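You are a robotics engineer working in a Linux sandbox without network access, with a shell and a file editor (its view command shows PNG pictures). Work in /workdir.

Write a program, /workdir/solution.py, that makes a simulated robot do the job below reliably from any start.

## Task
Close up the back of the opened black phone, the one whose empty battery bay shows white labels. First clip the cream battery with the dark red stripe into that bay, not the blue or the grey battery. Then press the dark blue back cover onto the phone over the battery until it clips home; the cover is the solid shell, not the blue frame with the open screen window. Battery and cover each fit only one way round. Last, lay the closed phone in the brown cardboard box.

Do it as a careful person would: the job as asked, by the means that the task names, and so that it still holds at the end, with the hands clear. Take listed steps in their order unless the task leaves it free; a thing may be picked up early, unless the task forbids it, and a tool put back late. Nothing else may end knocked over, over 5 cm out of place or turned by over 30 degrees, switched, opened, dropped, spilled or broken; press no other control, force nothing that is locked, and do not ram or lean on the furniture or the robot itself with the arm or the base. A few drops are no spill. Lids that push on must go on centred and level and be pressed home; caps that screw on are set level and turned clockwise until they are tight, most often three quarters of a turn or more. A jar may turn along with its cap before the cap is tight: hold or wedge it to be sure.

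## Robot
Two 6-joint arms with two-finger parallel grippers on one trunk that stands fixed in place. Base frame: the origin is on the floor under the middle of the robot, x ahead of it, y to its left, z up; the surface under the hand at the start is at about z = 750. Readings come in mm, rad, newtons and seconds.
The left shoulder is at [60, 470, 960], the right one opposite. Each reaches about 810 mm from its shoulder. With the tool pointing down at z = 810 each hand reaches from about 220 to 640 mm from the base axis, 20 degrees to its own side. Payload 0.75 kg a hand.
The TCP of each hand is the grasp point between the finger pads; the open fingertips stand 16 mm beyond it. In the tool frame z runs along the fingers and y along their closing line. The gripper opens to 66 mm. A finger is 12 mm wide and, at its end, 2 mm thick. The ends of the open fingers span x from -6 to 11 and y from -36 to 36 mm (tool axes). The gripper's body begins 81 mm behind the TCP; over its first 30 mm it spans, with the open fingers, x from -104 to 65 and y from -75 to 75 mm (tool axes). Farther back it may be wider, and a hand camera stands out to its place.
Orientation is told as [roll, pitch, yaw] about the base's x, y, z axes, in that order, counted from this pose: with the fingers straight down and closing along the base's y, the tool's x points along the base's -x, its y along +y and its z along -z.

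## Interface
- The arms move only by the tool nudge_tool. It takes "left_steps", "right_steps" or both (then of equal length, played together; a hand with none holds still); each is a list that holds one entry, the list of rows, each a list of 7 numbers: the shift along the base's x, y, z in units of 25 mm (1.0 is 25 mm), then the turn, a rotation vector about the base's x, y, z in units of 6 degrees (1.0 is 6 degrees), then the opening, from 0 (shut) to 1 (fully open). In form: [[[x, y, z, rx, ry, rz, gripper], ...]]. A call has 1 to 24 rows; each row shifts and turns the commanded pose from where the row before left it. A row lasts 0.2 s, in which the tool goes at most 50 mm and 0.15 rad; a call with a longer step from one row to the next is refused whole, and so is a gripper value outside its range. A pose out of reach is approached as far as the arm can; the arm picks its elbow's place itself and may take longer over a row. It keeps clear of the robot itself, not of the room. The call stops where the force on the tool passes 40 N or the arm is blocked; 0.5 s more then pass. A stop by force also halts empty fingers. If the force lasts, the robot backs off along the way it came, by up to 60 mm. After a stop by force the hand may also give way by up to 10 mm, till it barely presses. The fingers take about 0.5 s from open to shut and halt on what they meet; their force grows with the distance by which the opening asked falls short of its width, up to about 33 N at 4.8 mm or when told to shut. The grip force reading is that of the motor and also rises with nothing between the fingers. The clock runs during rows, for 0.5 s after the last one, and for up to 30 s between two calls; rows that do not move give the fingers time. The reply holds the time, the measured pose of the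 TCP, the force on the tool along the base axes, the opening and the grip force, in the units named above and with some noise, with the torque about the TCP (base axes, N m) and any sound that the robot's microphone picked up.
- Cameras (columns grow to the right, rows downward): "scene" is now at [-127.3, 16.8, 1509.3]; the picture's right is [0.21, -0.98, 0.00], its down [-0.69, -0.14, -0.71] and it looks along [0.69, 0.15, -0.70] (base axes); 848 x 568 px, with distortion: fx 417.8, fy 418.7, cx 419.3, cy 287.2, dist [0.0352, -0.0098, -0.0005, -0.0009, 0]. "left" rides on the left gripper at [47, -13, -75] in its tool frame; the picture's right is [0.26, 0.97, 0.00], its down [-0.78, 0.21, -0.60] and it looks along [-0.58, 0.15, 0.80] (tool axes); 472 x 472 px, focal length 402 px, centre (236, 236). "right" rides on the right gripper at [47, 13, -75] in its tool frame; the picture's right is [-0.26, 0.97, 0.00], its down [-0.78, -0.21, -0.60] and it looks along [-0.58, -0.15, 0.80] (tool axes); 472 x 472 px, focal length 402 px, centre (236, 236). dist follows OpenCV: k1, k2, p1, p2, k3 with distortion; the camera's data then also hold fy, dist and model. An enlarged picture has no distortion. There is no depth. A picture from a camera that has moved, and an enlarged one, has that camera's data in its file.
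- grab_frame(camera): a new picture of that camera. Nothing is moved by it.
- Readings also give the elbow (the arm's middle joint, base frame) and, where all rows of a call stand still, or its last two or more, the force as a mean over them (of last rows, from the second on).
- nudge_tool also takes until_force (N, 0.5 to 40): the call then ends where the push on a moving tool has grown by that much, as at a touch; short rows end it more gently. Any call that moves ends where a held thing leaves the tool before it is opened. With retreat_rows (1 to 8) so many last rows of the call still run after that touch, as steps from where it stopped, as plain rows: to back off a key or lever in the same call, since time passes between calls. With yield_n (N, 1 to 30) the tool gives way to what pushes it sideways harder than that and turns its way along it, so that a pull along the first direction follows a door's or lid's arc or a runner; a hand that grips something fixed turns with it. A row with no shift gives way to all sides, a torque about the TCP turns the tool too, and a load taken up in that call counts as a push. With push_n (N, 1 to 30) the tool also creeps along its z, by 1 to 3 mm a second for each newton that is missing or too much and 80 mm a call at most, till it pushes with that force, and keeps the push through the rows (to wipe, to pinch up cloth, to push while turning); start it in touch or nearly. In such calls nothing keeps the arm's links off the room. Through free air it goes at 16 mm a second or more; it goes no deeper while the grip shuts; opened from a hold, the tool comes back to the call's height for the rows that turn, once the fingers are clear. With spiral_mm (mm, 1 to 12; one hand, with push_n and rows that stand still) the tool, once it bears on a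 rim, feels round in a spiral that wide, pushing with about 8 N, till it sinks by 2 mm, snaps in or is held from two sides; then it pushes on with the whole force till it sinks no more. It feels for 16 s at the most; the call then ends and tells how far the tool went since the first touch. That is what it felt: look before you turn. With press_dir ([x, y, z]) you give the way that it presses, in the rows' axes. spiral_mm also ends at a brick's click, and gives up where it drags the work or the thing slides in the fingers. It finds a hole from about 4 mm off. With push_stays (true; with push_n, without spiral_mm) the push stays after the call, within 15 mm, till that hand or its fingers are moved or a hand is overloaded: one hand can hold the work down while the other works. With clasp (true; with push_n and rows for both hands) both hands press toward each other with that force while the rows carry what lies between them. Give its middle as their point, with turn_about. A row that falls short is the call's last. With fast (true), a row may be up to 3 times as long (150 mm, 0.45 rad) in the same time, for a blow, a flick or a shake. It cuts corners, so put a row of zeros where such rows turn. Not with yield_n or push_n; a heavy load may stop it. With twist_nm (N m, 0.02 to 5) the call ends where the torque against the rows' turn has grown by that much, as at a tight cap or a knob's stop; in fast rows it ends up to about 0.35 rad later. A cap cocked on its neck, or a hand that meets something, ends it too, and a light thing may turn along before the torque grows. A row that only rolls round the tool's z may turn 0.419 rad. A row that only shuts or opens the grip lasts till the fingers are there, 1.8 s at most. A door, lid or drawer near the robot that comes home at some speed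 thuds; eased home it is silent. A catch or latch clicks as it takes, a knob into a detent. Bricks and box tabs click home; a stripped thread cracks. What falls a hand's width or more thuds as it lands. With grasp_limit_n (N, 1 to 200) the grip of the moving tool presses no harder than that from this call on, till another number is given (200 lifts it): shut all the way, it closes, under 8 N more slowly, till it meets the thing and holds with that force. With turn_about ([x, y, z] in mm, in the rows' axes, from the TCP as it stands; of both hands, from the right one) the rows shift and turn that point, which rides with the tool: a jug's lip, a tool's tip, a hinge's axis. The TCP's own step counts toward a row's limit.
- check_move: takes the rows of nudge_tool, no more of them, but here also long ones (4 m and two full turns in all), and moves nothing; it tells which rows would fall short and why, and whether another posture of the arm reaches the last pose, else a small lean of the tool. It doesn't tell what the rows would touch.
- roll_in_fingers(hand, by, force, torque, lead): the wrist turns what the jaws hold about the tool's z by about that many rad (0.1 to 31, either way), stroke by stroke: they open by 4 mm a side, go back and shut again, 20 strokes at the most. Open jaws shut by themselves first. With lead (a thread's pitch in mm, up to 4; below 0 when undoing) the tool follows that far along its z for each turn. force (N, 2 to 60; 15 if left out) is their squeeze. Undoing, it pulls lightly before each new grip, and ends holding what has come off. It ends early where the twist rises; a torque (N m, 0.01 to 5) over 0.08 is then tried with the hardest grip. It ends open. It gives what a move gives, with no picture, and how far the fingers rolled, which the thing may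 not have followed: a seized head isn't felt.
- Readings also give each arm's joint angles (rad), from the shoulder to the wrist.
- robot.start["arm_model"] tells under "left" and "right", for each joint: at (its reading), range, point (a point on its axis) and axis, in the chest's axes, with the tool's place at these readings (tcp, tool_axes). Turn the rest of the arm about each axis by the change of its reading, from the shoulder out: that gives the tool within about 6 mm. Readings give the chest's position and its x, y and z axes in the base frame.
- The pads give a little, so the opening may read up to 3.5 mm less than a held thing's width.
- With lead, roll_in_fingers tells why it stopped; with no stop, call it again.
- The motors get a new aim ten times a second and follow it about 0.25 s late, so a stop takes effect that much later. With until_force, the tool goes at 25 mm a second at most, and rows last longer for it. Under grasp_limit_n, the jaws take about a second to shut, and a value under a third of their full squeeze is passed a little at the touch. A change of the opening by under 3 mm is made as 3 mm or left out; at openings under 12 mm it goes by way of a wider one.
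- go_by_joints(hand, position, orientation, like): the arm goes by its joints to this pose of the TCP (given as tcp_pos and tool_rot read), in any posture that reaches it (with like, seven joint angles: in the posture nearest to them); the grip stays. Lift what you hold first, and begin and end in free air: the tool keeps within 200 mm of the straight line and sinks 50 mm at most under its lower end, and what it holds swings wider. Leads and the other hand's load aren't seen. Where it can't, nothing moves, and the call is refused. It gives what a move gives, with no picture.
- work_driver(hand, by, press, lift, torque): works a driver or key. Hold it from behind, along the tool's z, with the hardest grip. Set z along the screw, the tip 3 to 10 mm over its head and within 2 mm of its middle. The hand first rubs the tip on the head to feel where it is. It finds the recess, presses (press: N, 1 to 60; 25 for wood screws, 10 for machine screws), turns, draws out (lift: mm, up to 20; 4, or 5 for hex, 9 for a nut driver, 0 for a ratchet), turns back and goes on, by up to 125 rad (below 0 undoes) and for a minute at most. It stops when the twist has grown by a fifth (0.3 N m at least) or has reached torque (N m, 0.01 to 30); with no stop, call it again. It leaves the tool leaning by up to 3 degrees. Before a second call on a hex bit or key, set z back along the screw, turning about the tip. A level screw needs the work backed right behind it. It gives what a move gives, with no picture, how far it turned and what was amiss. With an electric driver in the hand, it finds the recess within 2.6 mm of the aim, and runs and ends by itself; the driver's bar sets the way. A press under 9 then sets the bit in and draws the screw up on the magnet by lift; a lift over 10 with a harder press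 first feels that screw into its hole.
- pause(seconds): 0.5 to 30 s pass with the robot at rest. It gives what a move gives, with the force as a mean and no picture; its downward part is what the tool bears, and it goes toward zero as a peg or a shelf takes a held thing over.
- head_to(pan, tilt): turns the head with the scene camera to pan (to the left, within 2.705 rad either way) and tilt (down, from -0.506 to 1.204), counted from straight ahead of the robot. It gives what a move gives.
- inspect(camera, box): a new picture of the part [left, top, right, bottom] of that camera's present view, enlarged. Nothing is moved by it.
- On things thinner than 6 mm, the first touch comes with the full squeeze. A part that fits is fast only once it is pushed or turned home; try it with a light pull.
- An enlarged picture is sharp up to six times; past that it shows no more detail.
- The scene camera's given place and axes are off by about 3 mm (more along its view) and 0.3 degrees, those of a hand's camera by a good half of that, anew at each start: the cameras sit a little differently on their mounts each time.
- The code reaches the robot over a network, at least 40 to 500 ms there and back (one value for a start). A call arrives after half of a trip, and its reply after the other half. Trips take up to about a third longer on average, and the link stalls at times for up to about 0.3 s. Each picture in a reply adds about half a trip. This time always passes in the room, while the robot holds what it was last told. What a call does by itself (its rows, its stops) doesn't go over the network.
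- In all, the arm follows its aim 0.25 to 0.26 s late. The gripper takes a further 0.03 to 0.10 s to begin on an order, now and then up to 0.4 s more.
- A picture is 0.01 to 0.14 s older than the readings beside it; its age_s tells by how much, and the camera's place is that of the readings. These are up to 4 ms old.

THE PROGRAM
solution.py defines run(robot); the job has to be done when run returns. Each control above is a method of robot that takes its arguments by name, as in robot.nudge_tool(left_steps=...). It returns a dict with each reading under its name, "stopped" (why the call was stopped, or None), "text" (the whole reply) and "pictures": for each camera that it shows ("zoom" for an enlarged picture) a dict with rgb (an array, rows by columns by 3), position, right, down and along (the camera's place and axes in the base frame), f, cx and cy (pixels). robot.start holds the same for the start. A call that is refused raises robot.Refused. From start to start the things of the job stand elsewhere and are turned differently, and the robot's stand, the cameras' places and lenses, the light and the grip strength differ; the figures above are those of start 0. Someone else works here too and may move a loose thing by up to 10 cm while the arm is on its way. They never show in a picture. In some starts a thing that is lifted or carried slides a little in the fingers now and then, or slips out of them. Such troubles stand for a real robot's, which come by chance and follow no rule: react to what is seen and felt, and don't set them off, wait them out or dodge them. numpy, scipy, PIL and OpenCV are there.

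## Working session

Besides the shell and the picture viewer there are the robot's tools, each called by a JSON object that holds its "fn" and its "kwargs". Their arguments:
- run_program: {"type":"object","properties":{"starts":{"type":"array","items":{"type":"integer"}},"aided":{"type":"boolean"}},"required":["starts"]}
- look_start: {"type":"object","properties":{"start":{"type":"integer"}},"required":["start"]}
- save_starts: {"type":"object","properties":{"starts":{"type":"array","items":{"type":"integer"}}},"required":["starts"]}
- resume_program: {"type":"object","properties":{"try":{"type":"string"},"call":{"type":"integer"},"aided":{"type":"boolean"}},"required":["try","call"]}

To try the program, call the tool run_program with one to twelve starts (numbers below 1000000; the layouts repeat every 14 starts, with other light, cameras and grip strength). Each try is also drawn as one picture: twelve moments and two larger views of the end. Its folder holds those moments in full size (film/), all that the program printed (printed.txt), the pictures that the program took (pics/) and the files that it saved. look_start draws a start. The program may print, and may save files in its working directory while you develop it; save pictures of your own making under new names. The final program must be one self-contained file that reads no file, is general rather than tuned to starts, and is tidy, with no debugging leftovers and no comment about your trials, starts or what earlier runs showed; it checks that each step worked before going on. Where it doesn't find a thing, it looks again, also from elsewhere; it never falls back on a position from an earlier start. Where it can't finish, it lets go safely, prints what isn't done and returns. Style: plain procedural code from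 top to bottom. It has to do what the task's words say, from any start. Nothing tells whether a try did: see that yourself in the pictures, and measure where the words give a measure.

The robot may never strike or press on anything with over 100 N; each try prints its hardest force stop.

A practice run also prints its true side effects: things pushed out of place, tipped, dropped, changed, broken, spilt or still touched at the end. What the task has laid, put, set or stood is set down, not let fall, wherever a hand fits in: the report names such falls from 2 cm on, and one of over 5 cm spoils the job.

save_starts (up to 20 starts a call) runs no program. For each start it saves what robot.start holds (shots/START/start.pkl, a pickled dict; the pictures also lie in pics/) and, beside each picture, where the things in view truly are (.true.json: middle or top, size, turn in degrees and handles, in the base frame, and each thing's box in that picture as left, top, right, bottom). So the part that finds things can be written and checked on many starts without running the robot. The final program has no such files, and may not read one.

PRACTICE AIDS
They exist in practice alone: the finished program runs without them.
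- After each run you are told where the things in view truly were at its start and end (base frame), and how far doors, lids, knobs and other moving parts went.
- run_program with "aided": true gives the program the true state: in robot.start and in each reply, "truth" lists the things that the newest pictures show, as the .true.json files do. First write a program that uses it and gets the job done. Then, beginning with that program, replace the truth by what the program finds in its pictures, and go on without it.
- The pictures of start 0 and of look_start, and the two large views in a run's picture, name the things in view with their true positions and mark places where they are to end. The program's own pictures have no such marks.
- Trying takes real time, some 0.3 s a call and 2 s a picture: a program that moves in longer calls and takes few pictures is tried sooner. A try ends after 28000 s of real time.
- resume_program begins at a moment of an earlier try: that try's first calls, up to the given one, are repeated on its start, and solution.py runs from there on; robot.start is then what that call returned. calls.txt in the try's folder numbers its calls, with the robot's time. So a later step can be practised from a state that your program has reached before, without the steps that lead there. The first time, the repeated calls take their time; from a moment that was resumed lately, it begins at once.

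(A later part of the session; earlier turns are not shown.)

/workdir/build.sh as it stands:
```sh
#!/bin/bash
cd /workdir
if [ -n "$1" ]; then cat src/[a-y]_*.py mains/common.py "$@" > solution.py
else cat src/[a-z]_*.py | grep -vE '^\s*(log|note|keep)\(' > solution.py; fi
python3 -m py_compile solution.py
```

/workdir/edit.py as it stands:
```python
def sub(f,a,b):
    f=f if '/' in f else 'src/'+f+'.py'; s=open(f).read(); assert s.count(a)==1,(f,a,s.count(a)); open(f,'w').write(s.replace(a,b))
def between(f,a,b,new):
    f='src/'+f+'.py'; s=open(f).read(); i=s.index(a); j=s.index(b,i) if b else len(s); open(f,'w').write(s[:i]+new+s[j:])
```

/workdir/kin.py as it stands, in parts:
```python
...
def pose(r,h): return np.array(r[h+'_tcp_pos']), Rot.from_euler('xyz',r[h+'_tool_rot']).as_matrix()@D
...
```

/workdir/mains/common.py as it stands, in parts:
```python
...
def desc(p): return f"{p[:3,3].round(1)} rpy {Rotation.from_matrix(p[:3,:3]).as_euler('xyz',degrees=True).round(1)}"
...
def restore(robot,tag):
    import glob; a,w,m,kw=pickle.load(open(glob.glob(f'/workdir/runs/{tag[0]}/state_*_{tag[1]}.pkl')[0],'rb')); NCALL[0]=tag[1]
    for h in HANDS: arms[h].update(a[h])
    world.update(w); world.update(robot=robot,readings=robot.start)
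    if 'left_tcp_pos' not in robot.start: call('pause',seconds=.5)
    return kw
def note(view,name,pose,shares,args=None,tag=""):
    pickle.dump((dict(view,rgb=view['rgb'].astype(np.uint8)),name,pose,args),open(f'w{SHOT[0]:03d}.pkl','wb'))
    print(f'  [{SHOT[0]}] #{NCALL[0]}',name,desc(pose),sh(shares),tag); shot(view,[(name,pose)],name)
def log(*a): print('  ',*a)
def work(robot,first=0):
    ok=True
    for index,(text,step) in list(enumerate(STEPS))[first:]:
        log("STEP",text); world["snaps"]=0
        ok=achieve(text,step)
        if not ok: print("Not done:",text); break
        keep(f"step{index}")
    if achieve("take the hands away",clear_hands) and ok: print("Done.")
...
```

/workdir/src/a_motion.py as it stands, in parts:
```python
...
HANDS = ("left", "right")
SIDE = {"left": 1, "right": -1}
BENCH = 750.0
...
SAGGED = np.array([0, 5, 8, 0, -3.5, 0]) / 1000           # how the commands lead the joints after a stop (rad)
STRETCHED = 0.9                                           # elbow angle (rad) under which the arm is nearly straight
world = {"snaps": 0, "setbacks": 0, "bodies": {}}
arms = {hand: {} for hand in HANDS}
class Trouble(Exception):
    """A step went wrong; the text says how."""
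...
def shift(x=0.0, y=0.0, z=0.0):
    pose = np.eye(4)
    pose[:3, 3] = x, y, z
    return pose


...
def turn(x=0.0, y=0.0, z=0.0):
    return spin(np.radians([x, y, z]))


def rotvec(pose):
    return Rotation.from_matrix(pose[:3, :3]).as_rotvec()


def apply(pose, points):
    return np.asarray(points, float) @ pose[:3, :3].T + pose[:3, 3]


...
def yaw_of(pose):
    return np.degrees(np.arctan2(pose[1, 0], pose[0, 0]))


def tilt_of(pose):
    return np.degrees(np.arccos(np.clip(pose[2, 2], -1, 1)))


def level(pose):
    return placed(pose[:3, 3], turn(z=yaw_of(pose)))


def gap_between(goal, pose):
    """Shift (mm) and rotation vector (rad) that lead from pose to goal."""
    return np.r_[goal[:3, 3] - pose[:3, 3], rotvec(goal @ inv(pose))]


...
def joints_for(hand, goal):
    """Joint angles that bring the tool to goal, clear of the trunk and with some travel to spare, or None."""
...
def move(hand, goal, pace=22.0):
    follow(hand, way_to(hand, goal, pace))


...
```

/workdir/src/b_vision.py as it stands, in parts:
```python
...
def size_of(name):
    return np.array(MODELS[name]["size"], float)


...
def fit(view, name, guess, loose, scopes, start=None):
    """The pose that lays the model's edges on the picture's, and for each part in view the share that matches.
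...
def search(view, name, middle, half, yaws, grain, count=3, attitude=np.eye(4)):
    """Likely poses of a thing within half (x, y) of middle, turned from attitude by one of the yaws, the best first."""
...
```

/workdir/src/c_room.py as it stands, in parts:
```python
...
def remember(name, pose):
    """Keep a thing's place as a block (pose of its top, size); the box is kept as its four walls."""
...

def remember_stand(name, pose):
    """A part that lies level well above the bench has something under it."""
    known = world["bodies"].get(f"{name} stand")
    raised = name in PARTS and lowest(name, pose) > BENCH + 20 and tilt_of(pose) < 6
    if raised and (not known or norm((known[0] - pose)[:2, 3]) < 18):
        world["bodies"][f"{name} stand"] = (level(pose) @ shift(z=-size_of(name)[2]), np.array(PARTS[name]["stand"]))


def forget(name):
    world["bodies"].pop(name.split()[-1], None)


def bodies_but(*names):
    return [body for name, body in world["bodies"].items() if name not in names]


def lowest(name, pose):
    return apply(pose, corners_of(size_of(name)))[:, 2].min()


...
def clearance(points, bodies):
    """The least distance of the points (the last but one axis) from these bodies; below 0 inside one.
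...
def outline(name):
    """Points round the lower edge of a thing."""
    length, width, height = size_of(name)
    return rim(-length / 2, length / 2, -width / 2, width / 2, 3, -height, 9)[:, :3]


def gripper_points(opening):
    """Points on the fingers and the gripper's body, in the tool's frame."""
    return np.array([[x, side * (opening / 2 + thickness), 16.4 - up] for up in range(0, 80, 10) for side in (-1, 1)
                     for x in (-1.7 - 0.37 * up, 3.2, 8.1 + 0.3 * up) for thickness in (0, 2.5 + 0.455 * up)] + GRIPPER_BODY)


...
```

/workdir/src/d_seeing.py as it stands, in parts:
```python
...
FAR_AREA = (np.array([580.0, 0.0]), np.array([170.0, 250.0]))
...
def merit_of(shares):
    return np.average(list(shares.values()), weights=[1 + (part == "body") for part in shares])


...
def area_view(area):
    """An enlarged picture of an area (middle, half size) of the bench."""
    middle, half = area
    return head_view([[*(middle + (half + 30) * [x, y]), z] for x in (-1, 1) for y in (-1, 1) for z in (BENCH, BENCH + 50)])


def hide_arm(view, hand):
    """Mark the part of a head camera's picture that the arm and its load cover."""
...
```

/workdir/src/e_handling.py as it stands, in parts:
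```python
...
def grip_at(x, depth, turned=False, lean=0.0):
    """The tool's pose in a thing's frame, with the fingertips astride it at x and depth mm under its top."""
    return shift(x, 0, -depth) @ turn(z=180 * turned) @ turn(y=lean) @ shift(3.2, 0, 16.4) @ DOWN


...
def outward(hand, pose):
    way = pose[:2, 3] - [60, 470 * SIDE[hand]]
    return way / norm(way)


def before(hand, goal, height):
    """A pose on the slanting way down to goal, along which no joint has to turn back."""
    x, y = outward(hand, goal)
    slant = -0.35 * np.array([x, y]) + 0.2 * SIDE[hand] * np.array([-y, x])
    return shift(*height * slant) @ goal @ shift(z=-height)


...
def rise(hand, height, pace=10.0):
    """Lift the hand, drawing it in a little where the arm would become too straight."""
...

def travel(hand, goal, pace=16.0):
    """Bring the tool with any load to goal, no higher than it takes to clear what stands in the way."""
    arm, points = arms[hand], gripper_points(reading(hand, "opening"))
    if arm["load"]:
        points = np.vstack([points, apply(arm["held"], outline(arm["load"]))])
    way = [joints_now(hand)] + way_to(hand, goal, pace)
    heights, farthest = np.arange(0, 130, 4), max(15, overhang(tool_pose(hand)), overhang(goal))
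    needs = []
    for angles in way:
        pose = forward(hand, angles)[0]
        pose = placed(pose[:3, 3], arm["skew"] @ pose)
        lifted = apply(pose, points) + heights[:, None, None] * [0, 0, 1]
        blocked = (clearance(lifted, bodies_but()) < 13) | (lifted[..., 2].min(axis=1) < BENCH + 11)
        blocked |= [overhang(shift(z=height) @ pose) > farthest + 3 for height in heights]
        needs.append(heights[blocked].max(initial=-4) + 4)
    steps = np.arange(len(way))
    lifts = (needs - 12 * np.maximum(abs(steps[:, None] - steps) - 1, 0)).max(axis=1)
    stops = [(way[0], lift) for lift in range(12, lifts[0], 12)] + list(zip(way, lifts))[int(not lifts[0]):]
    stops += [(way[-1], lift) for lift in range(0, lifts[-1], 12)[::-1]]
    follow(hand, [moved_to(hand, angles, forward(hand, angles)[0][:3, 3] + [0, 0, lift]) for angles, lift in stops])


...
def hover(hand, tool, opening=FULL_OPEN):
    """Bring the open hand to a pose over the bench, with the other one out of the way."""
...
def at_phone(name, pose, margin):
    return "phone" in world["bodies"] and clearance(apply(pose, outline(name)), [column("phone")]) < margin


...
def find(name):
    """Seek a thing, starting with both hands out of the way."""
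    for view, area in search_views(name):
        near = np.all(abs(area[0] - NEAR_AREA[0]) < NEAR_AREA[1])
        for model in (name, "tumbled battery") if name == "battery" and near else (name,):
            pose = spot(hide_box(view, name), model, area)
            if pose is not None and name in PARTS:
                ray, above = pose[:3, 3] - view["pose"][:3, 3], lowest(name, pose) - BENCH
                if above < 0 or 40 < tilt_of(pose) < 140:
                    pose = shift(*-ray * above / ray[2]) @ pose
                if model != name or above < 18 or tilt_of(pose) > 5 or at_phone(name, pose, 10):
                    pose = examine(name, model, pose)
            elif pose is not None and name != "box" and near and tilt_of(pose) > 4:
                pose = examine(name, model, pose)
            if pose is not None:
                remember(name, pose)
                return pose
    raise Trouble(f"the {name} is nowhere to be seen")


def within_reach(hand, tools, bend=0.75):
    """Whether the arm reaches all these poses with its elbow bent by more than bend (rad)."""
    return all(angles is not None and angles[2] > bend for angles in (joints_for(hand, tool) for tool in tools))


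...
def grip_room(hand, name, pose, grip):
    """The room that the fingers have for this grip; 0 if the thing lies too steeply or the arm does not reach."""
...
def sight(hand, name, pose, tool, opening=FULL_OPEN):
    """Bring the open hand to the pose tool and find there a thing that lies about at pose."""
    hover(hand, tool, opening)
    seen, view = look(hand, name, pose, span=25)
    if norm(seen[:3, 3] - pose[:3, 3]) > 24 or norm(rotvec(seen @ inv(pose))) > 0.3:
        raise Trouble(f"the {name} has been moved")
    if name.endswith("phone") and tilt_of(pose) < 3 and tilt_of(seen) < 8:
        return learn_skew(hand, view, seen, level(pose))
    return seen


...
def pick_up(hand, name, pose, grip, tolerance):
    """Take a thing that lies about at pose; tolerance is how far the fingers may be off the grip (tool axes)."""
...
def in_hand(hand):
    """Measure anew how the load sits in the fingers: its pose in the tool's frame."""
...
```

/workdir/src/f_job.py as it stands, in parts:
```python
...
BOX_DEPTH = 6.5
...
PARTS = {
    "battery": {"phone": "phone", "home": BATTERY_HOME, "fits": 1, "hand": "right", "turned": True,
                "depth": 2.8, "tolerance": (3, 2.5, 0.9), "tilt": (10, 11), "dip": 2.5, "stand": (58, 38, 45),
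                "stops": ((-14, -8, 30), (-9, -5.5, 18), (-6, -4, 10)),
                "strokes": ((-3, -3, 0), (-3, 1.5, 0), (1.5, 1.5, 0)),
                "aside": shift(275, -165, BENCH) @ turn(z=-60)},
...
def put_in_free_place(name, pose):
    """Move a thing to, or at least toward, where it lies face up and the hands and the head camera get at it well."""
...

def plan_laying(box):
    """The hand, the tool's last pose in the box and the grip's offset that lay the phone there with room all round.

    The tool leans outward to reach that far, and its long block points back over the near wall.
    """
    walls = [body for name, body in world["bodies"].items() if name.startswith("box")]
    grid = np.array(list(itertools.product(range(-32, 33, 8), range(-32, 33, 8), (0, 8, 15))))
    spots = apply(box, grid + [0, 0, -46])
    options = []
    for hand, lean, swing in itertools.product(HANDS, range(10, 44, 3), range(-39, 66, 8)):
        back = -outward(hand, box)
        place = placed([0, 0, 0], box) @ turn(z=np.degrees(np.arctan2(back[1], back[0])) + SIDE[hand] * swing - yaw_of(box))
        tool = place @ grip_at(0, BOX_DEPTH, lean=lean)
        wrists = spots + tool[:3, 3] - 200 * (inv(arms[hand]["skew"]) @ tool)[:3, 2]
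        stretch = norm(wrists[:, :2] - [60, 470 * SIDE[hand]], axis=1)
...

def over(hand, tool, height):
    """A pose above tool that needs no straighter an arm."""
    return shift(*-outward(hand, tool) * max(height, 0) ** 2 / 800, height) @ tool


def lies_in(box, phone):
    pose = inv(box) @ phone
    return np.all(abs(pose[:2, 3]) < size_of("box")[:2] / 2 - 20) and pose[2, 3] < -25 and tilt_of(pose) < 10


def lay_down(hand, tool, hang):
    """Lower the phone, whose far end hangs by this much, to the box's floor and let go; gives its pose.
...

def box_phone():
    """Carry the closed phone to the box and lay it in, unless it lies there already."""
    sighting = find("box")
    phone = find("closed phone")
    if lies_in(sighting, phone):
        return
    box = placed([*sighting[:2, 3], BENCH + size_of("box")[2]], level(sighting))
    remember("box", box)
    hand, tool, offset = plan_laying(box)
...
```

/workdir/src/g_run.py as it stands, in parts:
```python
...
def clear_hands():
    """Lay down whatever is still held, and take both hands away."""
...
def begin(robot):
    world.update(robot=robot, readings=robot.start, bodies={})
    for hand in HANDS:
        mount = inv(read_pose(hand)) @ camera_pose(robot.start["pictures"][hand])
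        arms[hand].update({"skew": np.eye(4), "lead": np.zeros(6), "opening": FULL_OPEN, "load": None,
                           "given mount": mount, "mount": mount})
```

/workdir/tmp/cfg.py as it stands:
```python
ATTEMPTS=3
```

View /workdir/tmp/a.png

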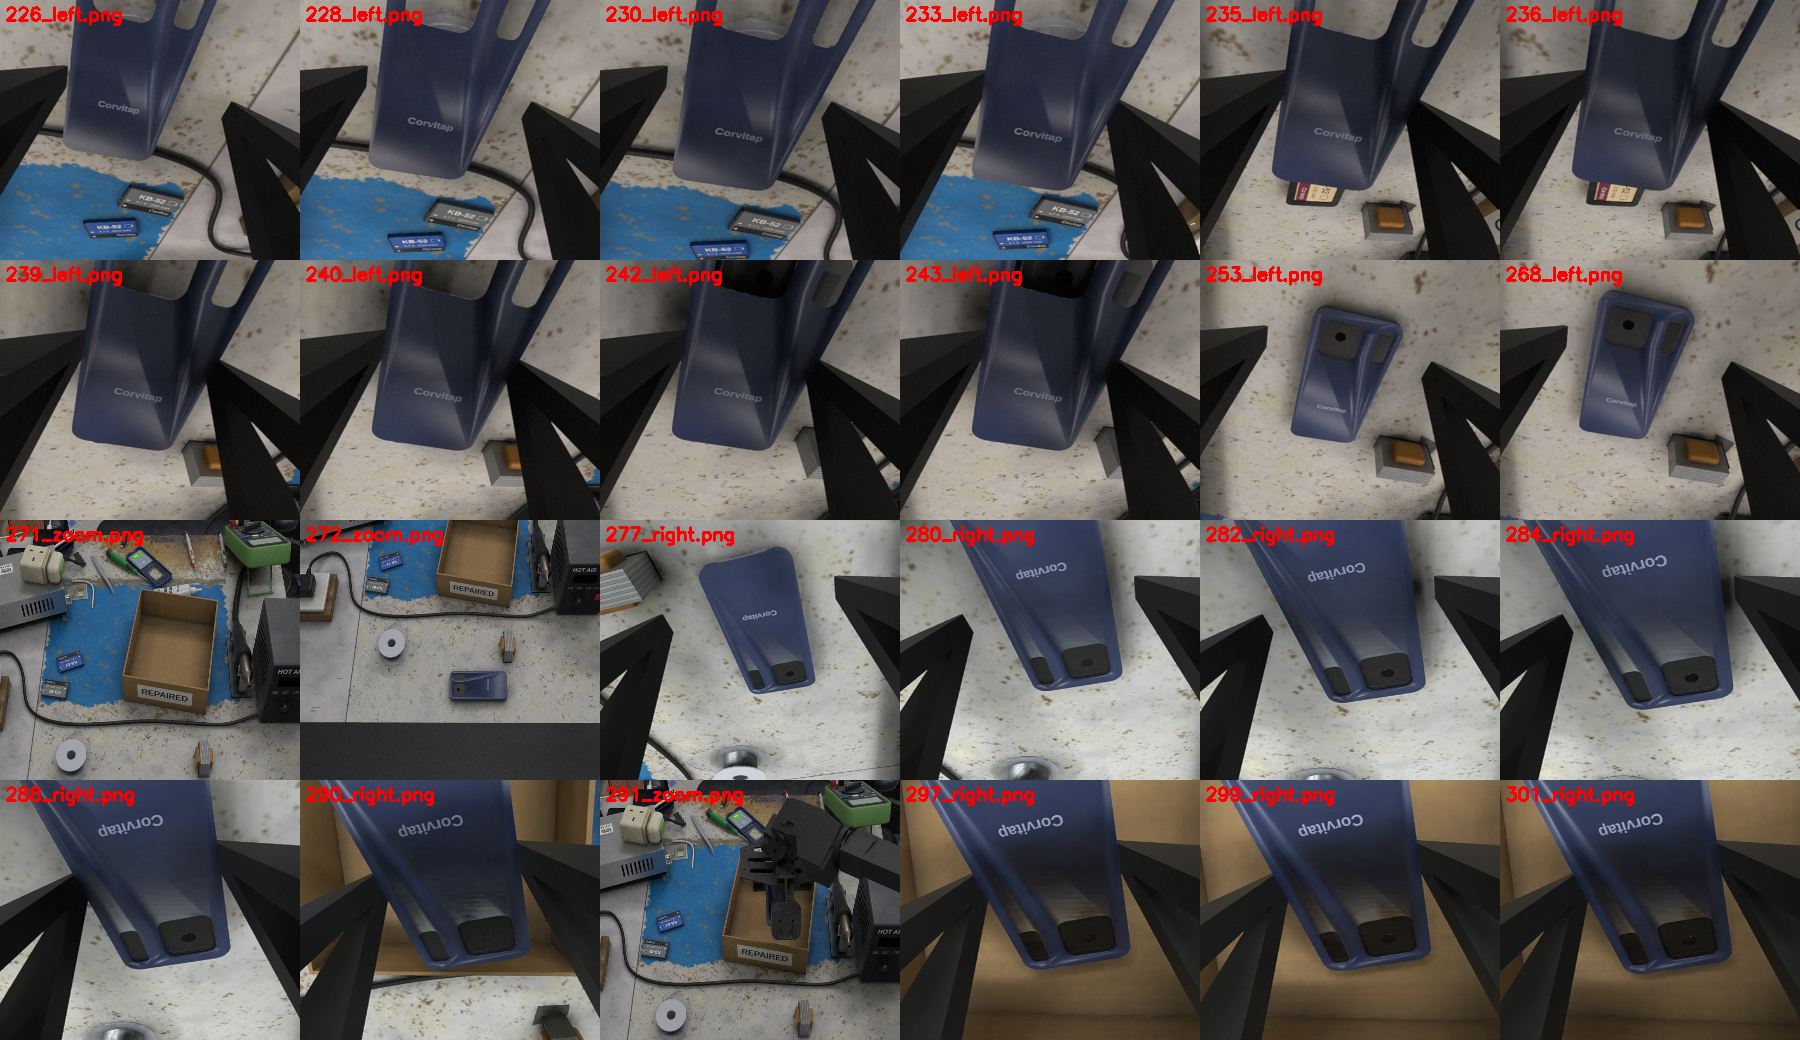

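```bash
cd /workdir && cp -r src tmp/src_ctx11_start && cat > /tmp/e.py <<'E'
from edit import *
sub('src/c_room.py','''def remember_stand(name, pose):''','''def apart(pose, place):
    """How far two places are apart. Along its line of sight the head camera judges badly, so that part counts less."""
    gap, ray = (place - pose)[:3, 3], (pose - world["head"]["pose"])[:3, 3]
    return norm(gap - 0.6 * ray * (gap @ ray) / (ray @ ray))


def remember_stand(name, pose):''')
sub('src/c_room.py','(not known or norm((known[0] - pose)[:2, 3]) < 18)','(not known or apart(known[0], pose) < 18)')
sub('src/e_handling.py','if norm(seen[:3, 3] - pose[:3, 3]) > 24 or norm(rotvec','if apart(pose, seen) > 24 or norm(rotvec')
sub('src/e_handling.py','''or tilt_of(pose) > 5 or at_phone(name, pose, 10):''','''or tilt_of(pose) > 5 or at_phone(name, pose, 10) or world["setbacks"] % 3 == 2:''')
sub('src/e_handling.py','''def travel(hand, goal, pace=16.0):
    """Bring the tool with any load to goal, no higher than it takes to clear what stands in the way."""''','''def travel(hand, goal, pace=16.0, margin=13):
    """Bring the tool with any load to goal, no higher than it takes to clear what stands in the way by margin mm."""''')
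sub('src/e_handling.py','clearance(lifted, bodies_but()) < 13)','clearance(lifted, bodies_but()) < margin)')
between('src/f_job.py','def plan_laying(box):','    grid = np.array(','''def box_walls():
    return [body for name, body in world["bodies"].items() if name.startswith("box")]


def facing_back(hand, pose, swing):
    """A level frame at the origin whose x points from pose back to the hand's shoulder, turned by swing degrees."""
    x, y = -outward(hand, pose)
    return turn(z=np.degrees(np.arctan2(y, x)) + SIDE[hand] * swing)


def plan_laying(box):
    """The hand, the tool's last pose in the box and the grip's offset that lay the phone there with room all round, or None.

    The tool leans outward to reach that far, and its long block points back over the near wall.
    """
''')
print(open('src/f_job.py').read().split('def plan_laying')[1][:900])
E
sed -n 1,30p edit.py; PYTHONPATH=. python3 /tmp/e.py
```

```text
def sub(f,a,b):
    f=f if '/' in f else 'src/'+f+'.py'; s=open(f).read(); assert s.count(a)==1,(f,a,s.count(a)); open(f,'w').write(s.replace(a,b))
def between(f,a,b,new):
    f='src/'+f+'.py'; s=open(f).read(); i=s.index(a); j=s.index(b,i) if b else len(s); open(f,'w').write(s[:i]+new+s[j:])Traceback (most recent call last):
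  File "/tmp/e.py", line 16, in <module>
    between('src/f_job.py','def plan_laying(box):','    grid = np.array(','''def box_walls():
    ~~~~~~~^^^^^^^^^^^^^^^^^^^^^^^^^^^^^^^^^^^^^^^^^^^^^^^^^^^^^^^^^^^^^^^^^^^^^^^^^^^^^^^^^^
        return [body for name, body in world["bodies"].items() if name.startswith("box")]
        ^^^^^^^^^^^^^^^^^^^^^^^^^^^^^^^^^^^^^^^^^^^^^^^^^^^^^^^^^^^^^^^^^^^^^^^^^^^^^^^^^
    ...<12 lines>...
        """
        ^^^
    ''')
    ^^^^
  File "/workdir/edit.py", line 4, in between
    f='src/'+f+'.py'; s=open(f).read(); i=s.index(a); j=s.index(b,i) if b else len(s); open(f,'w').write(s[:i]+new+s[j:])
                        ~~~~^^^
FileNotFoundError: [Errno 2] No such file or directory: 'src/src/f_job.py.py'
```

```bash
cd /workdir && cat > /tmp/e.py <<'E'
from edit import *
between('c_room','    known = world["bodies"].get(f"{name} stand")','\n\ndef forget','''    known, top = world["bodies"].get(f"{name} stand"), level(pose) @ shift(z=-size_of(name)[2])
    raised = name in PARTS and lowest(name, pose) > BENCH + 20 and tilt_of(pose) < 6
    if raised and (not known or apart(known[0], top) < 18):
        world["bodies"][f"{name} stand"] = (top, np.array(PARTS[name]["stand"]))
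''')
sub('e_handling','''or at_phone(name, pose, 10) or world["setbacks"] % 3 == 2:''','''or at_phone(name, pose, 10) or doubtful:''')
sub('e_handling','''    """Seek a thing, starting with both hands out of the way."""
''','''    """Seek a thing, starting with both hands out of the way."""
    doubtful = world["setbacks"] % 3 == 2   # a step that keeps failing may rest on a wrong estimate
''')
between('f_job','def plan_laying(box):','def over(hand','''def box_walls():
    return [body for name, body in world["bodies"].items() if name.startswith("box")]


def facing_back(hand, pose, swing):
    """A level frame at the origin whose x points from pose back to the hand's shoulder, turned by swing degrees."""
    x, y = -outward(hand, pose)
    return turn(z=np.degrees(np.arctan2(y, x)) + SIDE[hand] * swing)


def plan_laying(box):
    """The hand, the tool's last pose and the grip's offset that lay the phone in the box with room all round, or None.

    The tool leans outward to reach that far, and its long block points back over the near wall.
    """
    grid = np.array(list(itertools.product(range(-32, 33, 8), range(-32, 33, 8), (0, 8, 15))))
    spots, walls = apply(box, grid + [0, 0, -46]), box_walls()
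    options = []
    for hand, lean, swing in itertools.product(HANDS, range(10, 44, 3), range(-39, 66, 8)):
        place = facing_back(hand, box, swing)
        tool = place @ grip_at(0, BOX_DEPTH, lean=lean)
        wrists = spots + tool[:3, 3] - 200 * (inv(arms[hand]["skew"]) @ tool)[:3, 2]
        stretch = norm(wrists[:, :2] - [60, 470 * SIDE[hand]], axis=1)
        reached = np.flatnonzero(stretch < 578)
        points = apply(tool, gripper_points(58))
        hand_room = clearance(points[points[:, 2] < 70] + spots[reached, None], walls)
        for offset in (0, 15, 30):
            phone_room = clearance(apply(place @ shift(-offset), outline("closed phone")) + spots[reached, None], walls)
            costs = (0.6 * lean + 0.15 * offset + grid[reached, 2] + 22 * (swing < 9) + 6 * (hand == "right")
                     + np.maximum(0, stretch[reached] - 548) ** 2 / 60
                     + 2.5 * np.maximum(0, 24 - phone_room) + 2.5 * np.maximum(0, 17 - hand_room))
            options += [(cost, hand, shift(*spots[index]) @ tool, offset)
                        for cost, index, clear in zip(costs, reached, (phone_room > 11) & (hand_room > 4)) if clear]
    for _, hand, tool, offset in sorted(options, key=lambda option: option[0]):
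        if all(joints_for(hand, over(hand, tool, up)) is not None for up in range(-8, 113, 12)):
            return hand, tool, offset
    return None


def draw_nearer(box):
    """Hook the fingers behind the box's near wall and draw the box about 3 cm toward the robot."""
    to_wall = 1 / max(abs(box[0, :2]) / (size_of("box")[:2] / 2))
    for lean, inside, hand in itertools.product(range(15, 51, 5), (50, 65), HANDS):
        tool = shift(*box[:3, 3] - [to_wall - inside, 0, 0]) @ facing_back(hand, box, 20) @ grip_at(0, 20, lean=lean)
        gap = clearance(apply(tool, gripper_points(14)), box_walls())
        if gap > 8 and within_reach(hand, (tool, over(hand, tool, 48)), STRETCHED):
            log("draw nearer", hand, lean, inside, gap, desc(tool))
            hover(hand, over(hand, tool, 48), 14)
            move(hand, tool, 6)
            move(hand, shift(-gap - 33) @ tool, 4)
            rise(hand, 60)
            return


''')
between('f_job','def box_phone():',None,'''def box_stayed(hand, sighting):
    """Whether the head camera, looking past the arm, sees the box where it did before."""
    view, slack = area_view(FAR_AREA), max(0, world["setbacks"] - 1)
    hide_arm(view, hand)
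    seen, shares = fit(view, "box", sighting, [10, 10, 1, 0.5, 0.5, 10], (8, 5, 3, 2))
    note(view, "box", seen, shares)
    offset = gap_between(seen, sighting)
    return merit_of(shares) > 0.6 - 0.05 * slack and norm(offset[:2]) < 7 + slack and abs(offset[5]) < 0.09


def box_phone():
    """Carry the closed phone to the box and lay it in, unless it lies there already."""
    sighting = find("box")
    phone = find("closed phone")
    if lies_in(sighting, phone):
        return
    box = shift(z=BENCH - lowest("box", sighting)) @ sighting
    remember("box", box)
    plan = plan_laying(box)
    if plan is None:
        draw_nearer(box)
        raise Trouble("the box stood too far off")
    hand, tool, offset = plan
    log("laying", hand, desc(inv(box) @ tool @ inv(grip_at(0, BOX_DEPTH))), offset, joints_for(hand, tool).round(3).tolist())
    grips = [grip_at(offset, BOX_DEPTH), grip_at(-offset, BOX_DEPTH, turned=True)]
    grips = [grip for grip in grips if tilt_of(phone) < 8 and grip_room(hand, "closed phone", phone, grip) > 5]
    if not grips:
        put_in_free_place("closed phone", phone)
        raise Trouble(f"the closed phone lay awkwardly for the {hand} hand")
    grip = min(grips, key=lambda entry: abs(joints_for(hand, phone @ entry)[5] - joints_for(hand, tool)[5]))
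    held = pick_up(hand, "closed phone", phone, grip, (5, 3, 1.6))
    hang = (60 - offset) * np.sin(np.radians(tilt_of(inv(box) @ tool @ held)))
    travel(hand, shift(*-15 * outward(hand, tool)) @ over(hand, tool, 71 + hang), margin=24)   # the arm sags out there
    in_hand(hand)
    if not box_stayed(hand, sighting):
        raise Trouble("the box is no longer where it was")
    move(hand, over(hand, tool, 71 + hang), 10)
    try:
        phone = lay_down(hand, tool, hang)
    finally:
        move(hand, over(hand, tool, 90), 12)
    log("lies", desc(inv(box) @ phone))
    if not lies_in(box, phone):
        raise Trouble("the phone does not lie flat in the box")
''')
E
PYTHONPATH=. python3 /tmp/e.py && ./build.sh && python3 lint.py
cat > /tmp/feas.py <<'E'
import sys,glob,pickle,types,re,numpy as np
from multiprocessing import Pool
src=''.join(open(f).read() for f in sorted(glob.glob('/workdir/src/[a-z]_*.py')))
G={}; exec(src,G); g=types.SimpleNamespace(**G)
start=pickle.load(open('/workdir/shots/11/start.pkl','rb'))
g.begin(types.SimpleNamespace(start=start))
def one(a):
    s,p,r,old=a
    S=g.shift(*p); S[:3,:3]=g.Rotation.from_euler('xyz',r,degrees=True).as_matrix()
    box=g.shift(z=750-g.lowest('box',S))@S; g.remember('box',box)
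    plan=g.plan_laying(box)
    if not plan: return f'{s%14} {s} NONE  | {old}'
    h,t,o=plan; d=g.inv(box)@t@g.inv(g.grip_at(0,6.5))
    return f"{s%14} {s} {h} {d[:3,3].round()} lean {g.tilt_of(t@g.DOWN):.0f} yaw {g.yaw_of(d):.0f} off {o} elbow {g.joints_for(h,t)[2]:.2f} | {old}"
if __name__=='__main__':
    A={}
    for f in sorted(glob.glob('/workdir/runs/0[56]*/out.txt')):
        t=open(f).read(); s=int(f.split('start')[1].split('/')[0])
        m=re.search(r'STEP lay.*?#\d+ box \[(.*?)\] rpy \[(.*?)\].*?laying (.*?)\n',t,re.S)
        if m and s%14 in (4,11,13,1,3): A[s]=(s,list(map(float,m[1].split())),list(map(float,m[2].split())),m[3][:70])
    with Pool(2) as p: print('\n'.join(sorted(p.map(one,list(A.values())))))
E
time OMP_NUM_THREADS=1 python3 /tmp/feas.py
```

```text
unused top: ['run']
long lines [(1009, 131)]
functions 144
1 29 left [ 16.   3. -47.] lean 31 yaw 88 off 0 elbow 0.86 | left [ 16.1   3.3 -46.9] rpy [-0.  31.  88.3] 0 [0.677, 1.065, 0.887, 
1 71 left [-16.  -3. -47.] lean 31 yaw -92 off 0 elbow 0.87 | left [-16.1  -3.3 -46.9] rpy [  0.   31.  -92.2] 0 [0.689, 1.054, 0.90
1 85 left [ 16.   3. -47.] lean 31 yaw 87 off 0 elbow 0.82 | left [ 16.1   3.3 -46.9] rpy [ 0.  31.  87.7] 0 [0.684, 1.078, 0.859, 
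11 109 right [  8.   3. -39.] lean 31 yaw 92 off 0 elbow 0.83 | right [ 16.    3.9 -39.3] rpy [ 0.  37.  90.1] 0 [0.539, 1.077, 0.872,
11 67 right [  8.   3. -39.] lean 31 yaw 92 off 0 elbow 0.84 | right [ 16.    3.6 -39.1] rpy [ 0.  34.  89.9] 0 [0.55, 1.087, 0.831, 
11 81 right [ 16.   4. -39.] lean 34 yaw 92 off 0 elbow 0.92 | right [ 16.    3.9 -39.3] rpy [ 0.  37.  90.3] 0 [0.549, 1.09, 0.847, 
13 69 left [ 16.   3. -47.] lean 25 yaw 90 off 0 elbow 0.90 | left [ 16.    3.1 -46.8] rpy [-0.  28.  90.6] 0 [0.911, 1.056, 0.872, 
13 83 left [ 16.   3. -47.] lean 25 yaw 91 off 0 elbow 0.88 | left [ 15.9   3.1 -46.8] rpy [-0. 28. 91.] 0 [0.904, 1.066, 0.849, -0.
3 59 right [-16.   3. -47.] lean 31 yaw 93 off 0 elbow 0.81 | right [-16.2   3.6 -47.1] rpy [ 0.  34.  92.8] 0 [0.778, 1.098, 0.871,
3 73 right [ -8.   3. -47.] lean 31 yaw 93 off 0 elbow 0.86 | right [ -8.2   3.3 -46.9] rpy [ 0.  31.  93.2] 0 [0.783, 1.085, 0.852,
3 87 right [-16.   4. -47.] lean 34 yaw 93 off 0 elbow 0.88 | right [-16.2   3.6 -47.1] rpy [-0.  34.  92.8] 0 [0.774, 1.084, 0.878,
4 60 right [-11.  -8. -47.] lean 25 yaw 171 off 0 elbow 0.99 | right [-11.   -7.5 -46.8] rpy [  0.   28.  170.5] 0 [0.653, 0.99, 0.99
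4 74 right [-26.  -8. -46.] lean 19 yaw 179 off 15 elbow 0.94 | right [-10.7  -7.5 -46.6] rpy [  0.  25. 170.] 0 [0.662, 0.989, 1.003,
4 88 right [ 26.   8. -46.] lean 16 yaw -0 off 15 elbow 0.91 | right [ 10.4   7.6 -46.5] rpy [-0.  22.  -9.5] 0 [0.678, 1.0, 0.96, 0.
real	0m31.010s
user	0m53.556s
sys	0m2.101s
```

```bash
cd /workdir && ls runs/064_start109/*.pkl | grep state; cat > mains/far.py <<'E'
def test(robot):
    restore(robot,('064_start109',163))
    for h in HANDS: arms[h]['lead']=SAGGED.copy(); arms[h]['opening']=float(robot.start[h+'_opening']); arms[h]['load']=None
    clear_hands(); work(robot,3)
E
echo "ATTEMPTS=4" > tmp/cfg.py; ./build.sh mains/far.py tmp/cfg.py
```

```text
runs/064_start109/state_battery_tucked_86.pkl
runs/064_start109/state_cover_tucked_144.pkl
runs/064_start109/state_step0_11.pkl
runs/064_start109/state_step1_99.pkl
runs/064_start109/state_step2_161.pkl
runs/064_start109/state_step3_205.pkl
```

{"fn": "resume_program", "kwargs": {"try": "063_start109", "call": 192, "aided": true}}

```text
start 109: the program ran to its end; ended at 320 s after 0 calls; force stops 0; side effects: none; picture: runs/065_start109/film.png
truly, at the start (base frame, mm): opened keypad phone middle [358.0, -21.0, 756.0], turned 92.0 degrees; box for repaired phones top [593.0, -57.0, 758.0], turned -21.0 degrees; cream phone battery middle [400.0, -150.0, 788.0], turned 90.0 degrees; small transformer middle [404.0, -151.0, 767.0], turned 90.0 degrees; phone back cover middle [400.0, 100.0, 781.0], turned 90.0 degrees; solder wire spool middle [416.0, 100.0, 763.0], turned 90.0 degrees; hot air heat knob middle [469.0, -302.0, 808.0], turned to -0.0 degrees (shut -120.0, open 120.0); hot air switch middle [474.0, -345.0, 807.0], turned to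 12.0 degrees (shut 12.0, open -12.0); hot air station middle [545.0, -316.0, 817.0], turned -90.0 degrees; hot air station flex middle [513.0, 67.0, 758.0]; hot air station plug middle [510.0, 300.0, 783.0], turned 90.0 degrees; grey phone battery middle [545.0, 150.0, 753.0], turned 172.0 degrees; hot air handpiece middle [584.0, -238.0, 795.0], turned -180.0 degrees; box for repaired phones middle [594.0, -57.0, 785.0], turned -21.0 degrees; hot air cradle middle [593.0, -238.0, 780.0], turned 90.0 degrees; blue phone battery middle [605.0, 125.0, 753.0], turned -160.0 degrees
truly, at the end (base frame, mm): opened keypad phone middle [275.0, -26.0, 756.0], turned 0.0 degrees; box for repaired phones top [626.0, -58.0, 760.0], turned -18.0 degrees; green flux lid middle [330.0, 430.0, 771.0], turned 90.0 degrees; flux jar middle [330.0, 430.0, 762.0], turned 90.0 degrees; hot air heat knob middle [469.0, -302.0, 808.0], turned to -0.0 degrees (shut -120.0, open 120.0); hot air switch middle [474.0, -345.0, 807.0], turned to 12.0 degrees (shut 12.0, open -12.0); small transformer middle [404.0, -151.0, 767.0], turned 90.0 degrees; hot air station plug middle [510.0, 300.0, 783.0], turned 90.0 degrees; parts tray middle [330.0, 550.0, 759.0], turned 90.0 degrees; charging hub plug middle [510.0, 397.0, 783.0], turned 90.0 degrees; hot air station middle [545.0, -316.0, 817.0], turned -90.0 degrees; solder wire spool middle [416.0, 100.0, 763.0], turned 90.0 degrees; phone back cover middle [275.0, -26.0, 759.0], turned 0.0 degrees; hot air handpiece middle [584.0, -238.0, 795.0], turned -180.0 degrees; grey phone battery middle [545.0, 150.0, 753.0], turned 172.0 degrees; hot air cradle middle [593.0, -238.0, 780.0], turned 90.0 degrees
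truly, parts that move: hot air heat knob turns from -120 (shut) to 120 (open) degrees: -0 at the start, -0 to -0 on the way, -0 at the end; hot air switch turns from 12 (shut) to -12 (open) degrees: 12 at the start, 12 to 12 on the way, 12 at the end
```

```bash
cd /workdir && tail -3 runs/065_start109/out.txt; sed -i 's/163/161/' mains/far.py; ./build.sh mains/far.py tmp/cfg.py
```

```text
                                           ~~~~~~~~~~~~~~~~~~~~~~~~~~~~~~~~~~~~~~~~~~~~~~~~~~~~~~~~~^^^
IndexError: list index out of range
```

{"fn": "resume_program", "kwargs": {"try": "063_start109", "call": 192, "aided": true}}

```text
start 109: the program ran to its end; ended at 340 s after 12 calls; force stops 0; side effects: none; picture: runs/066_start109/film.png
truly, at the start (base frame, mm): opened keypad phone middle [358.0, -21.0, 756.0], turned 92.0 degrees; box for repaired phones top [593.0, -57.0, 758.0], turned -21.0 degrees; cream phone battery middle [400.0, -150.0, 788.0], turned 90.0 degrees; small transformer middle [404.0, -151.0, 767.0], turned 90.0 degrees; phone back cover middle [400.0, 100.0, 781.0], turned 90.0 degrees; solder wire spool middle [416.0, 100.0, 763.0], turned 90.0 degrees; hot air heat knob middle [469.0, -302.0, 808.0], turned to -0.0 degrees (shut -120.0, open 120.0); hot air switch middle [474.0, -345.0, 807.0], turned to 12.0 degrees (shut 12.0, open -12.0); hot air station middle [545.0, -316.0, 817.0], turned -90.0 degrees; hot air station flex middle [513.0, 67.0, 758.0]; hot air station plug middle [510.0, 300.0, 783.0], turned 90.0 degrees; grey phone battery middle [545.0, 150.0, 753.0], turned 172.0 degrees; hot air handpiece middle [584.0, -238.0, 795.0], turned -180.0 degrees; box for repaired phones middle [594.0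, -57.0, 785.0], turned -21.0 degrees; hot air cradle middle [593.0, -238.0, 780.0], turned 90.0 degrees; blue phone battery middle [605.0, 125.0, 753.0], turned -160.0 degrees
truly, at the end (base frame, mm): opened keypad phone middle [275.0, -26.0, 756.0], turned 0.0 degrees; box for repaired phones top [626.0, -58.0, 760.0], turned -18.0 degrees; green flux lid middle [330.0, 430.0, 771.0], turned 90.0 degrees; flux jar middle [330.0, 430.0, 762.0], turned 90.0 degrees; hot air heat knob middle [469.0, -302.0, 808.0], turned to -0.0 degrees (shut -120.0, open 120.0); hot air switch middle [474.0, -345.0, 807.0], turned to 12.0 degrees (shut 12.0, open -12.0); small transformer middle [404.0, -151.0, 767.0], turned 90.0 degrees; hot air station plug middle [510.0, 300.0, 783.0], turned 90.0 degrees; parts tray middle [330.0, 550.0, 759.0], turned 90.0 degrees; charging hub plug middle [510.0, 397.0, 783.0], turned 90.0 degrees; hot air station middle [545.0, -316.0, 817.0], turned -90.0 degrees; solder wire spool middle [416.0, 100.0, 763.0], turned 90.0 degrees; black phone charger middle [510.0, 494.0, 792.0], turned 90.0 degrees; phone back cover middle [275.0, -26.0, 759.0], turned 0.0 degrees; hot air handpiece middle [584.0, -238.0, 795.0], turned -180.0 degrees; grey phone battery middle [545.0, 150.0, 753.0], turned 172.0 degrees
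truly, parts that move: hot air heat knob turns from -120 (shut) to 120 (open) degrees: -0 at the start, -0 to -0 on the way, -0 at the end; hot air switch turns from 12 (shut) to -12 (open) degrees: 12 at the start, 12 to 12 on the way, 12 at the end
```

```bash
cd /workdir && cut -c1-190 runs/066_start109/out.txt; head -14 runs/066_start109/trace.txt
```

```text
   STEP lay the phone in the box
  [0] #162 box [630.4 -59.2 819.7] rpy [  0.1   3.9 -18.4] body:1.00 
  [1] #163 closed phone [272.2 -25.3 767.3] rpy [  1.4   0.5 -90. ] body:0.99 windows:0.85 
Trouble while trying to lay the phone in the box: the box stood too far off
   TRUTH phone[275, -26, 756] yaw -90 tilt 1 cover[275, -26, 759] yaw -90 tilt 1
KEPT trouble call 164
  [2] #165 box [630.4 -59.2 819.7] rpy [  0.1   3.9 -18.4] body:1.00 
  [3] #166 closed phone [272.2 -25.3 767.2] rpy [  1.5   0.4 -90. ] body:1.00 windows:0.82 
Trouble while trying to lay the phone in the box: the box stood too far off
   TRUTH phone[275, -26, 756] yaw -90 tilt 1 cover[275, -26, 759] yaw -90 tilt 1
KEPT trouble call 167
  [4] #168 box [630.4 -59.2 819.7] rpy [  0.1   3.9 -18.4] body:1.00 
  [5] #169 closed phone [272.1 -25.3 767.4] rpy [  1.3   0.4 -90. ] body:1.00 windows:0.85 
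Trouble while trying to lay the phone in the box: the box stood too far off
   TRUTH phone[275, -26, 756] yaw -90 tilt 1 cover[275, -26, 759] yaw -90 tilt 1
KEPT trouble call 170
  [6] #171 box [630.4 -59.2 819.7] rpy [ -0.1  -3.9 161.6] body:1.00 
  [7] #172 closed phone [272.2 -25.3 767.3] rpy [  1.3   0.4 -90. ] body:1.00 windows:0.85 
Trouble while trying to lay the phone in the box: the box stood too far off
   TRUTH phone[275, -26, 756] yaw -90 tilt 1 cover[275, -26, 759] yaw -90 tilt 1
Not done: lay the phone in the boxhead: cannot open 'runs/066_start109/trace.txt' for reading: No such file or directory
```

```bash
cd /workdir && cat > /tmp/t.py <<'E'
import sys,glob,pickle,types,re,numpy as np,itertools
src=''.join(open(f).read() for f in sorted(glob.glob('/workdir/src/[a-z]_*.py')))
G={}; exec(src,G); g=types.SimpleNamespace(**G)
start=pickle.load(open('/workdir/shots/11/start.pkl','rb'))
g.begin(types.SimpleNamespace(start=start))
a=pickle.load(open('/workdir/runs/064_start109/state_step2_161.pkl','rb'))[0]
for h in a: g.arms[h]['skew']=a[h]['skew']; print(h,np.degrees(g.rotvec(a[h]['skew'])).round(1))
S=g.shift(630.4,-59.2,819.7)@g.turn(z=-18.4)@g.turn(y=3.9)
box=g.shift(z=750-g.lowest('box',S))@S; g.remember('box',box)
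to_wall = 1 / max(abs(box[0, :2]) / (g.size_of("box")[:2] / 2))
for lean,inside,swing in itertools.product(range(15,51,5),(40,50,65),(0,20)):
    hand='right'
    tool = g.shift(*box[:3, 3] - [to_wall - inside, 0, 0]) @ g.facing_back(hand, box, swing) @ g.grip_at(0, 20, lean=lean)
    gap = g.clearance(g.apply(tool, g.gripper_points(14)), g.box_walls())
    print(lean,inside,swing,round(float(gap),1),[None if q is None else round(q[2],2) for q in (g.joints_for(hand,t) for t in (tool,g.over(hand,tool,48)))])
E
python3 /tmp/t.py | paste - - - | head -20
```

```text
left [-0.4 -3.8 -1.2]	right [ 0.7 -2.3 -5.7]	15 40 0 0.3 [None, None]
15 40 20 0.4 [None, None]	15 50 0 7.5 [None, None]	15 50 20 7.4 [None, None]
15 65 0 18.0 [None, None]	15 65 20 17.8 [None, None]	20 40 0 -0.8 [None, None]
20 40 20 -1.2 [np.float64(0.7), np.float64(0.66)]	20 50 0 4.4 [None, None]	20 50 20 4.4 [np.float64(0.58), np.float64(0.54)]
20 65 0 14.4 [None, None]	20 65 20 13.8 [None, None]	25 40 0 -1.8 [None, None]
25 40 20 -2.4 [np.float64(0.89), np.float64(0.87)]	25 50 0 1.4 [None, None]	25 50 20 1.3 [np.float64(0.81), np.float64(0.79)]
25 65 0 10.4 [None, None]	25 65 20 9.5 [np.float64(0.67), np.float64(0.64)]	30 40 0 -2.4 [None, None]
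30 40 20 -1.8 [np.float64(1.03), np.float64(1.02)]	30 50 0 -1.8 [None, None]	30 50 20 -0.9 [np.float64(0.97), np.float64(0.96)]
30 65 0 6.3 [None, None]	30 65 20 5.2 [np.float64(0.86), np.float64(0.85)]	35 40 0 -1.7 [None, None]
35 40 20 -1.6 [np.float64(1.15), np.float64(1.14)]	35 50 0 -2.0 [np.float64(1.15), None]	35 50 20 0.5 [np.float64(1.09), np.float64(1.09)]
35 65 0 2.3 [np.float64(1.06), np.float64(1.05)]	35 65 20 1.0 [np.float64(1.0), np.float64(1.0)]	40 40 0 -2.3 [np.float64(1.3), np.float64(1.3)]
40 40 20 -0.4 [np.float64(1.25), np.float64(1.25)]	40 50 0 -1.2 [np.float64(1.25), np.float64(1.25)]	40 50 20 -1.9 [np.float64(1.2), np.float64(1.2)]
40 65 0 1.0 [np.float64(1.17), np.float64(1.17)]	40 65 20 -1.9 [np.float64(1.12), np.float64(1.12)]	45 40 0 -2.0 [np.float64(1.39), np.float64(1.39)]
45 40 20 0.5 [np.float64(1.33), np.float64(1.34)]	45 50 0 -0.7 [np.float64(1.34), np.float64(1.35)]	45 50 20 -2.4 [np.float64(1.28), np.float64(1.29)]
45 65 0 0.2 [np.float64(1.27), np.float64(1.27)]	45 65 20 -0.7 [np.float64(1.21), np.float64(1.22)]	50 40 0 -2.2 [None, None]
50 40 20 1.0 [np.float64(1.4), np.float64(1.41)]	50 50 0 -1.2 [None, None]	50 50 20 -1.4 [np.float64(1.36), np.float64(1.37)]
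50 65 0 -0.3 [None, np.float64(1.36)]	50 65 20 -0.3 [np.float64(1.29), np.float64(1.31)]	
```

```bash
cd /workdir && cat > /tmp/e.py <<'E'
from edit import *
between('f_job','def draw_nearer(box):','def over(hand','''def draw_nearer(box):
    """Hook the fingers behind the box's near wall and draw the box about 3 cm toward the robot."""
    way = -box[0, :3]
    to_wall = 1 / max(abs(way[:2]) / (size_of("box")[:2] / 2))
    for lean, inside, hand in itertools.product(range(15, 51, 5), range(40, 90, 8), HANDS):
        hook = apply(box, (to_wall - inside) * way * [1, 1, 0])
        tool = shift(*hook) @ facing_back(hand, box, 20) @ grip_at(0, 16, lean=lean)
        gap = clearance(apply(tool, gripper_points(14)), box_walls())
        if gap > 6 and within_reach(hand, (tool, over(hand, tool, 48)), 0.8):
            log("draw nearer", hand, lean, inside, gap, desc(tool))
            hover(hand, over(hand, tool, 48), 14)
            move(hand, tool, 6)
            move(hand, shift(-45) @ tool, 4)
            rise(hand, 60)
            return


''')
E
PYTHONPATH=. python3 /tmp/e.py; cat > /tmp/t.py <<'E'
import sys,glob,pickle,types,re,numpy as np,itertools
src=''.join(open(f).read() for f in sorted(glob.glob('/workdir/src/[a-z]_*.py')))
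G={}; exec(src,G); g=types.SimpleNamespace(**G)
start=pickle.load(open('/workdir/shots/11/start.pkl','rb'))
g.begin(types.SimpleNamespace(start=start))
out=[]
G.update(log=lambda *a:out.append(f'{a[1][0]}{a[2]}/{a[3]}'),desc=lambda p:'',hover=lambda *a:0,move=lambda *a:0,rise=lambda *a:0)
for y in (-60,0):
  for x in (610,630,660,690):
    row=[]
    for yaw in range(0,180,20):
        box=g.shift(x,y,810)@g.turn(z=yaw); g.remember('box',box); out.clear(); g.draw_nearer(box); row.append(out[0] if out else '--')
    print(x,y,' '.join(f'{r:>7}' for r in row))
E
python3 /tmp/t.py; ./build.sh mains/far.py tmp/cfg.py
```

```text
610 -60  r20/40  r20/40  r20/56  r25/56  r25/48  r25/40  r20/40  r20/56  r20/40
630 -60  r25/48  r25/48  r20/56  r30/56  r30/48  r30/48  r25/48  r20/56  r25/48
660 -60  r35/56  r35/56  r35/80  r40/72  r45/72  r40/56  r40/72  r35/88  r35/64
690 -60      --      --      --      --      --      --      --      --      --
610 0  l35/56  r35/56  r30/64  l40/72  l40/64  l40/64  l40/72  l30/64  l35/56
630 0  l45/72  r40/56  r40/80      --      --      --      --  l40/80  l40/56
660 0      --      --      --      --      --      --      --      --      --
690 0      --      --      --      --      --      --      --      --      --
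```

{"fn": "resume_program", "kwargs": {"try": "063_start109", "call": 192, "aided": true}}

```text
start 109: the program ran to its end; ended at 520 s after 70 calls; force stops 0; side effects: none; picture: runs/067_start109/film.png
truly, at the start (base frame, mm): opened keypad phone middle [358.0, -21.0, 756.0], turned 92.0 degrees; box for repaired phones top [593.0, -57.0, 758.0], turned -21.0 degrees; cream phone battery middle [400.0, -150.0, 788.0], turned 90.0 degrees; small transformer middle [404.0, -151.0, 767.0], turned 90.0 degrees; phone back cover middle [400.0, 100.0, 781.0], turned 90.0 degrees; solder wire spool middle [416.0, 100.0, 763.0], turned 90.0 degrees; hot air heat knob middle [469.0, -302.0, 808.0], turned to -0.0 degrees (shut -120.0, open 120.0); hot air switch middle [474.0, -345.0, 807.0], turned to 12.0 degrees (shut 12.0, open -12.0); hot air station middle [545.0, -316.0, 817.0], turned -90.0 degrees; hot air station flex middle [513.0, 67.0, 758.0]; hot air station plug middle [510.0, 300.0, 783.0], turned 90.0 degrees; grey phone battery middle [545.0, 150.0, 753.0], turned 172.0 degrees; hot air handpiece middle [584.0, -238.0, 795.0], turned -180.0 degrees; box for repaired phones middle [594.0, -57.0, 785.0], turned -21.0 degrees; hot air cradle middle [593.0, -238.0, 780.0], turned 90.0 degrees; blue phone battery middle [605.0, 125.0, 753.0], turned -160.0 degrees
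truly, at the end (base frame, mm): opened keypad phone middle [611.0, -42.0, 762.0], turned 96.0 degrees; box for repaired phones top [611.0, -51.0, 756.0], turned -18.0 degrees; green flux lid middle [330.0, 430.0, 771.0], turned 90.0 degrees; flux jar middle [330.0, 430.0, 762.0], turned 90.0 degrees; hot air heat knob middle [469.0, -302.0, 808.0], turned to -0.0 degrees (shut -120.0, open 120.0); hot air switch middle [474.0, -345.0, 807.0], turned to 12.0 degrees (shut 12.0, open -12.0); small transformer middle [404.0, -151.0, 767.0], turned 90.0 degrees; hot air station plug middle [510.0, 300.0, 783.0], turned 90.0 degrees; parts tray middle [330.0, 550.0, 759.0], turned 90.0 degrees; charging hub plug middle [510.0, 397.0, 783.0], turned 90.0 degrees; hot air station middle [545.0, -316.0, 817.0], turned -90.0 degrees; solder wire spool middle [416.0, 100.0, 763.0], turned 90.0 degrees; black phone charger middle [510.0, 494.0, 792.0], turned 90.0 degrees; hot air handpiece middle [584.0, -238.0, 795.0], turned -180.0 degrees; grey phone battery middle [545.0, 150.0, 753.0], turned 172.0 degrees; soldering station plug middle [510.0, 591.0, 783.0], turned 90.0 degrees
truly, parts that move: hot air heat knob turns from -120 (shut) to 120 (open) degrees: -0 at the start, -0 to -0 on the way, -0 at the end; hot air switch turns from 12 (shut) to -12 (open) degrees: 12 at the start, 12 to 12 on the way, 12 at the end
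```

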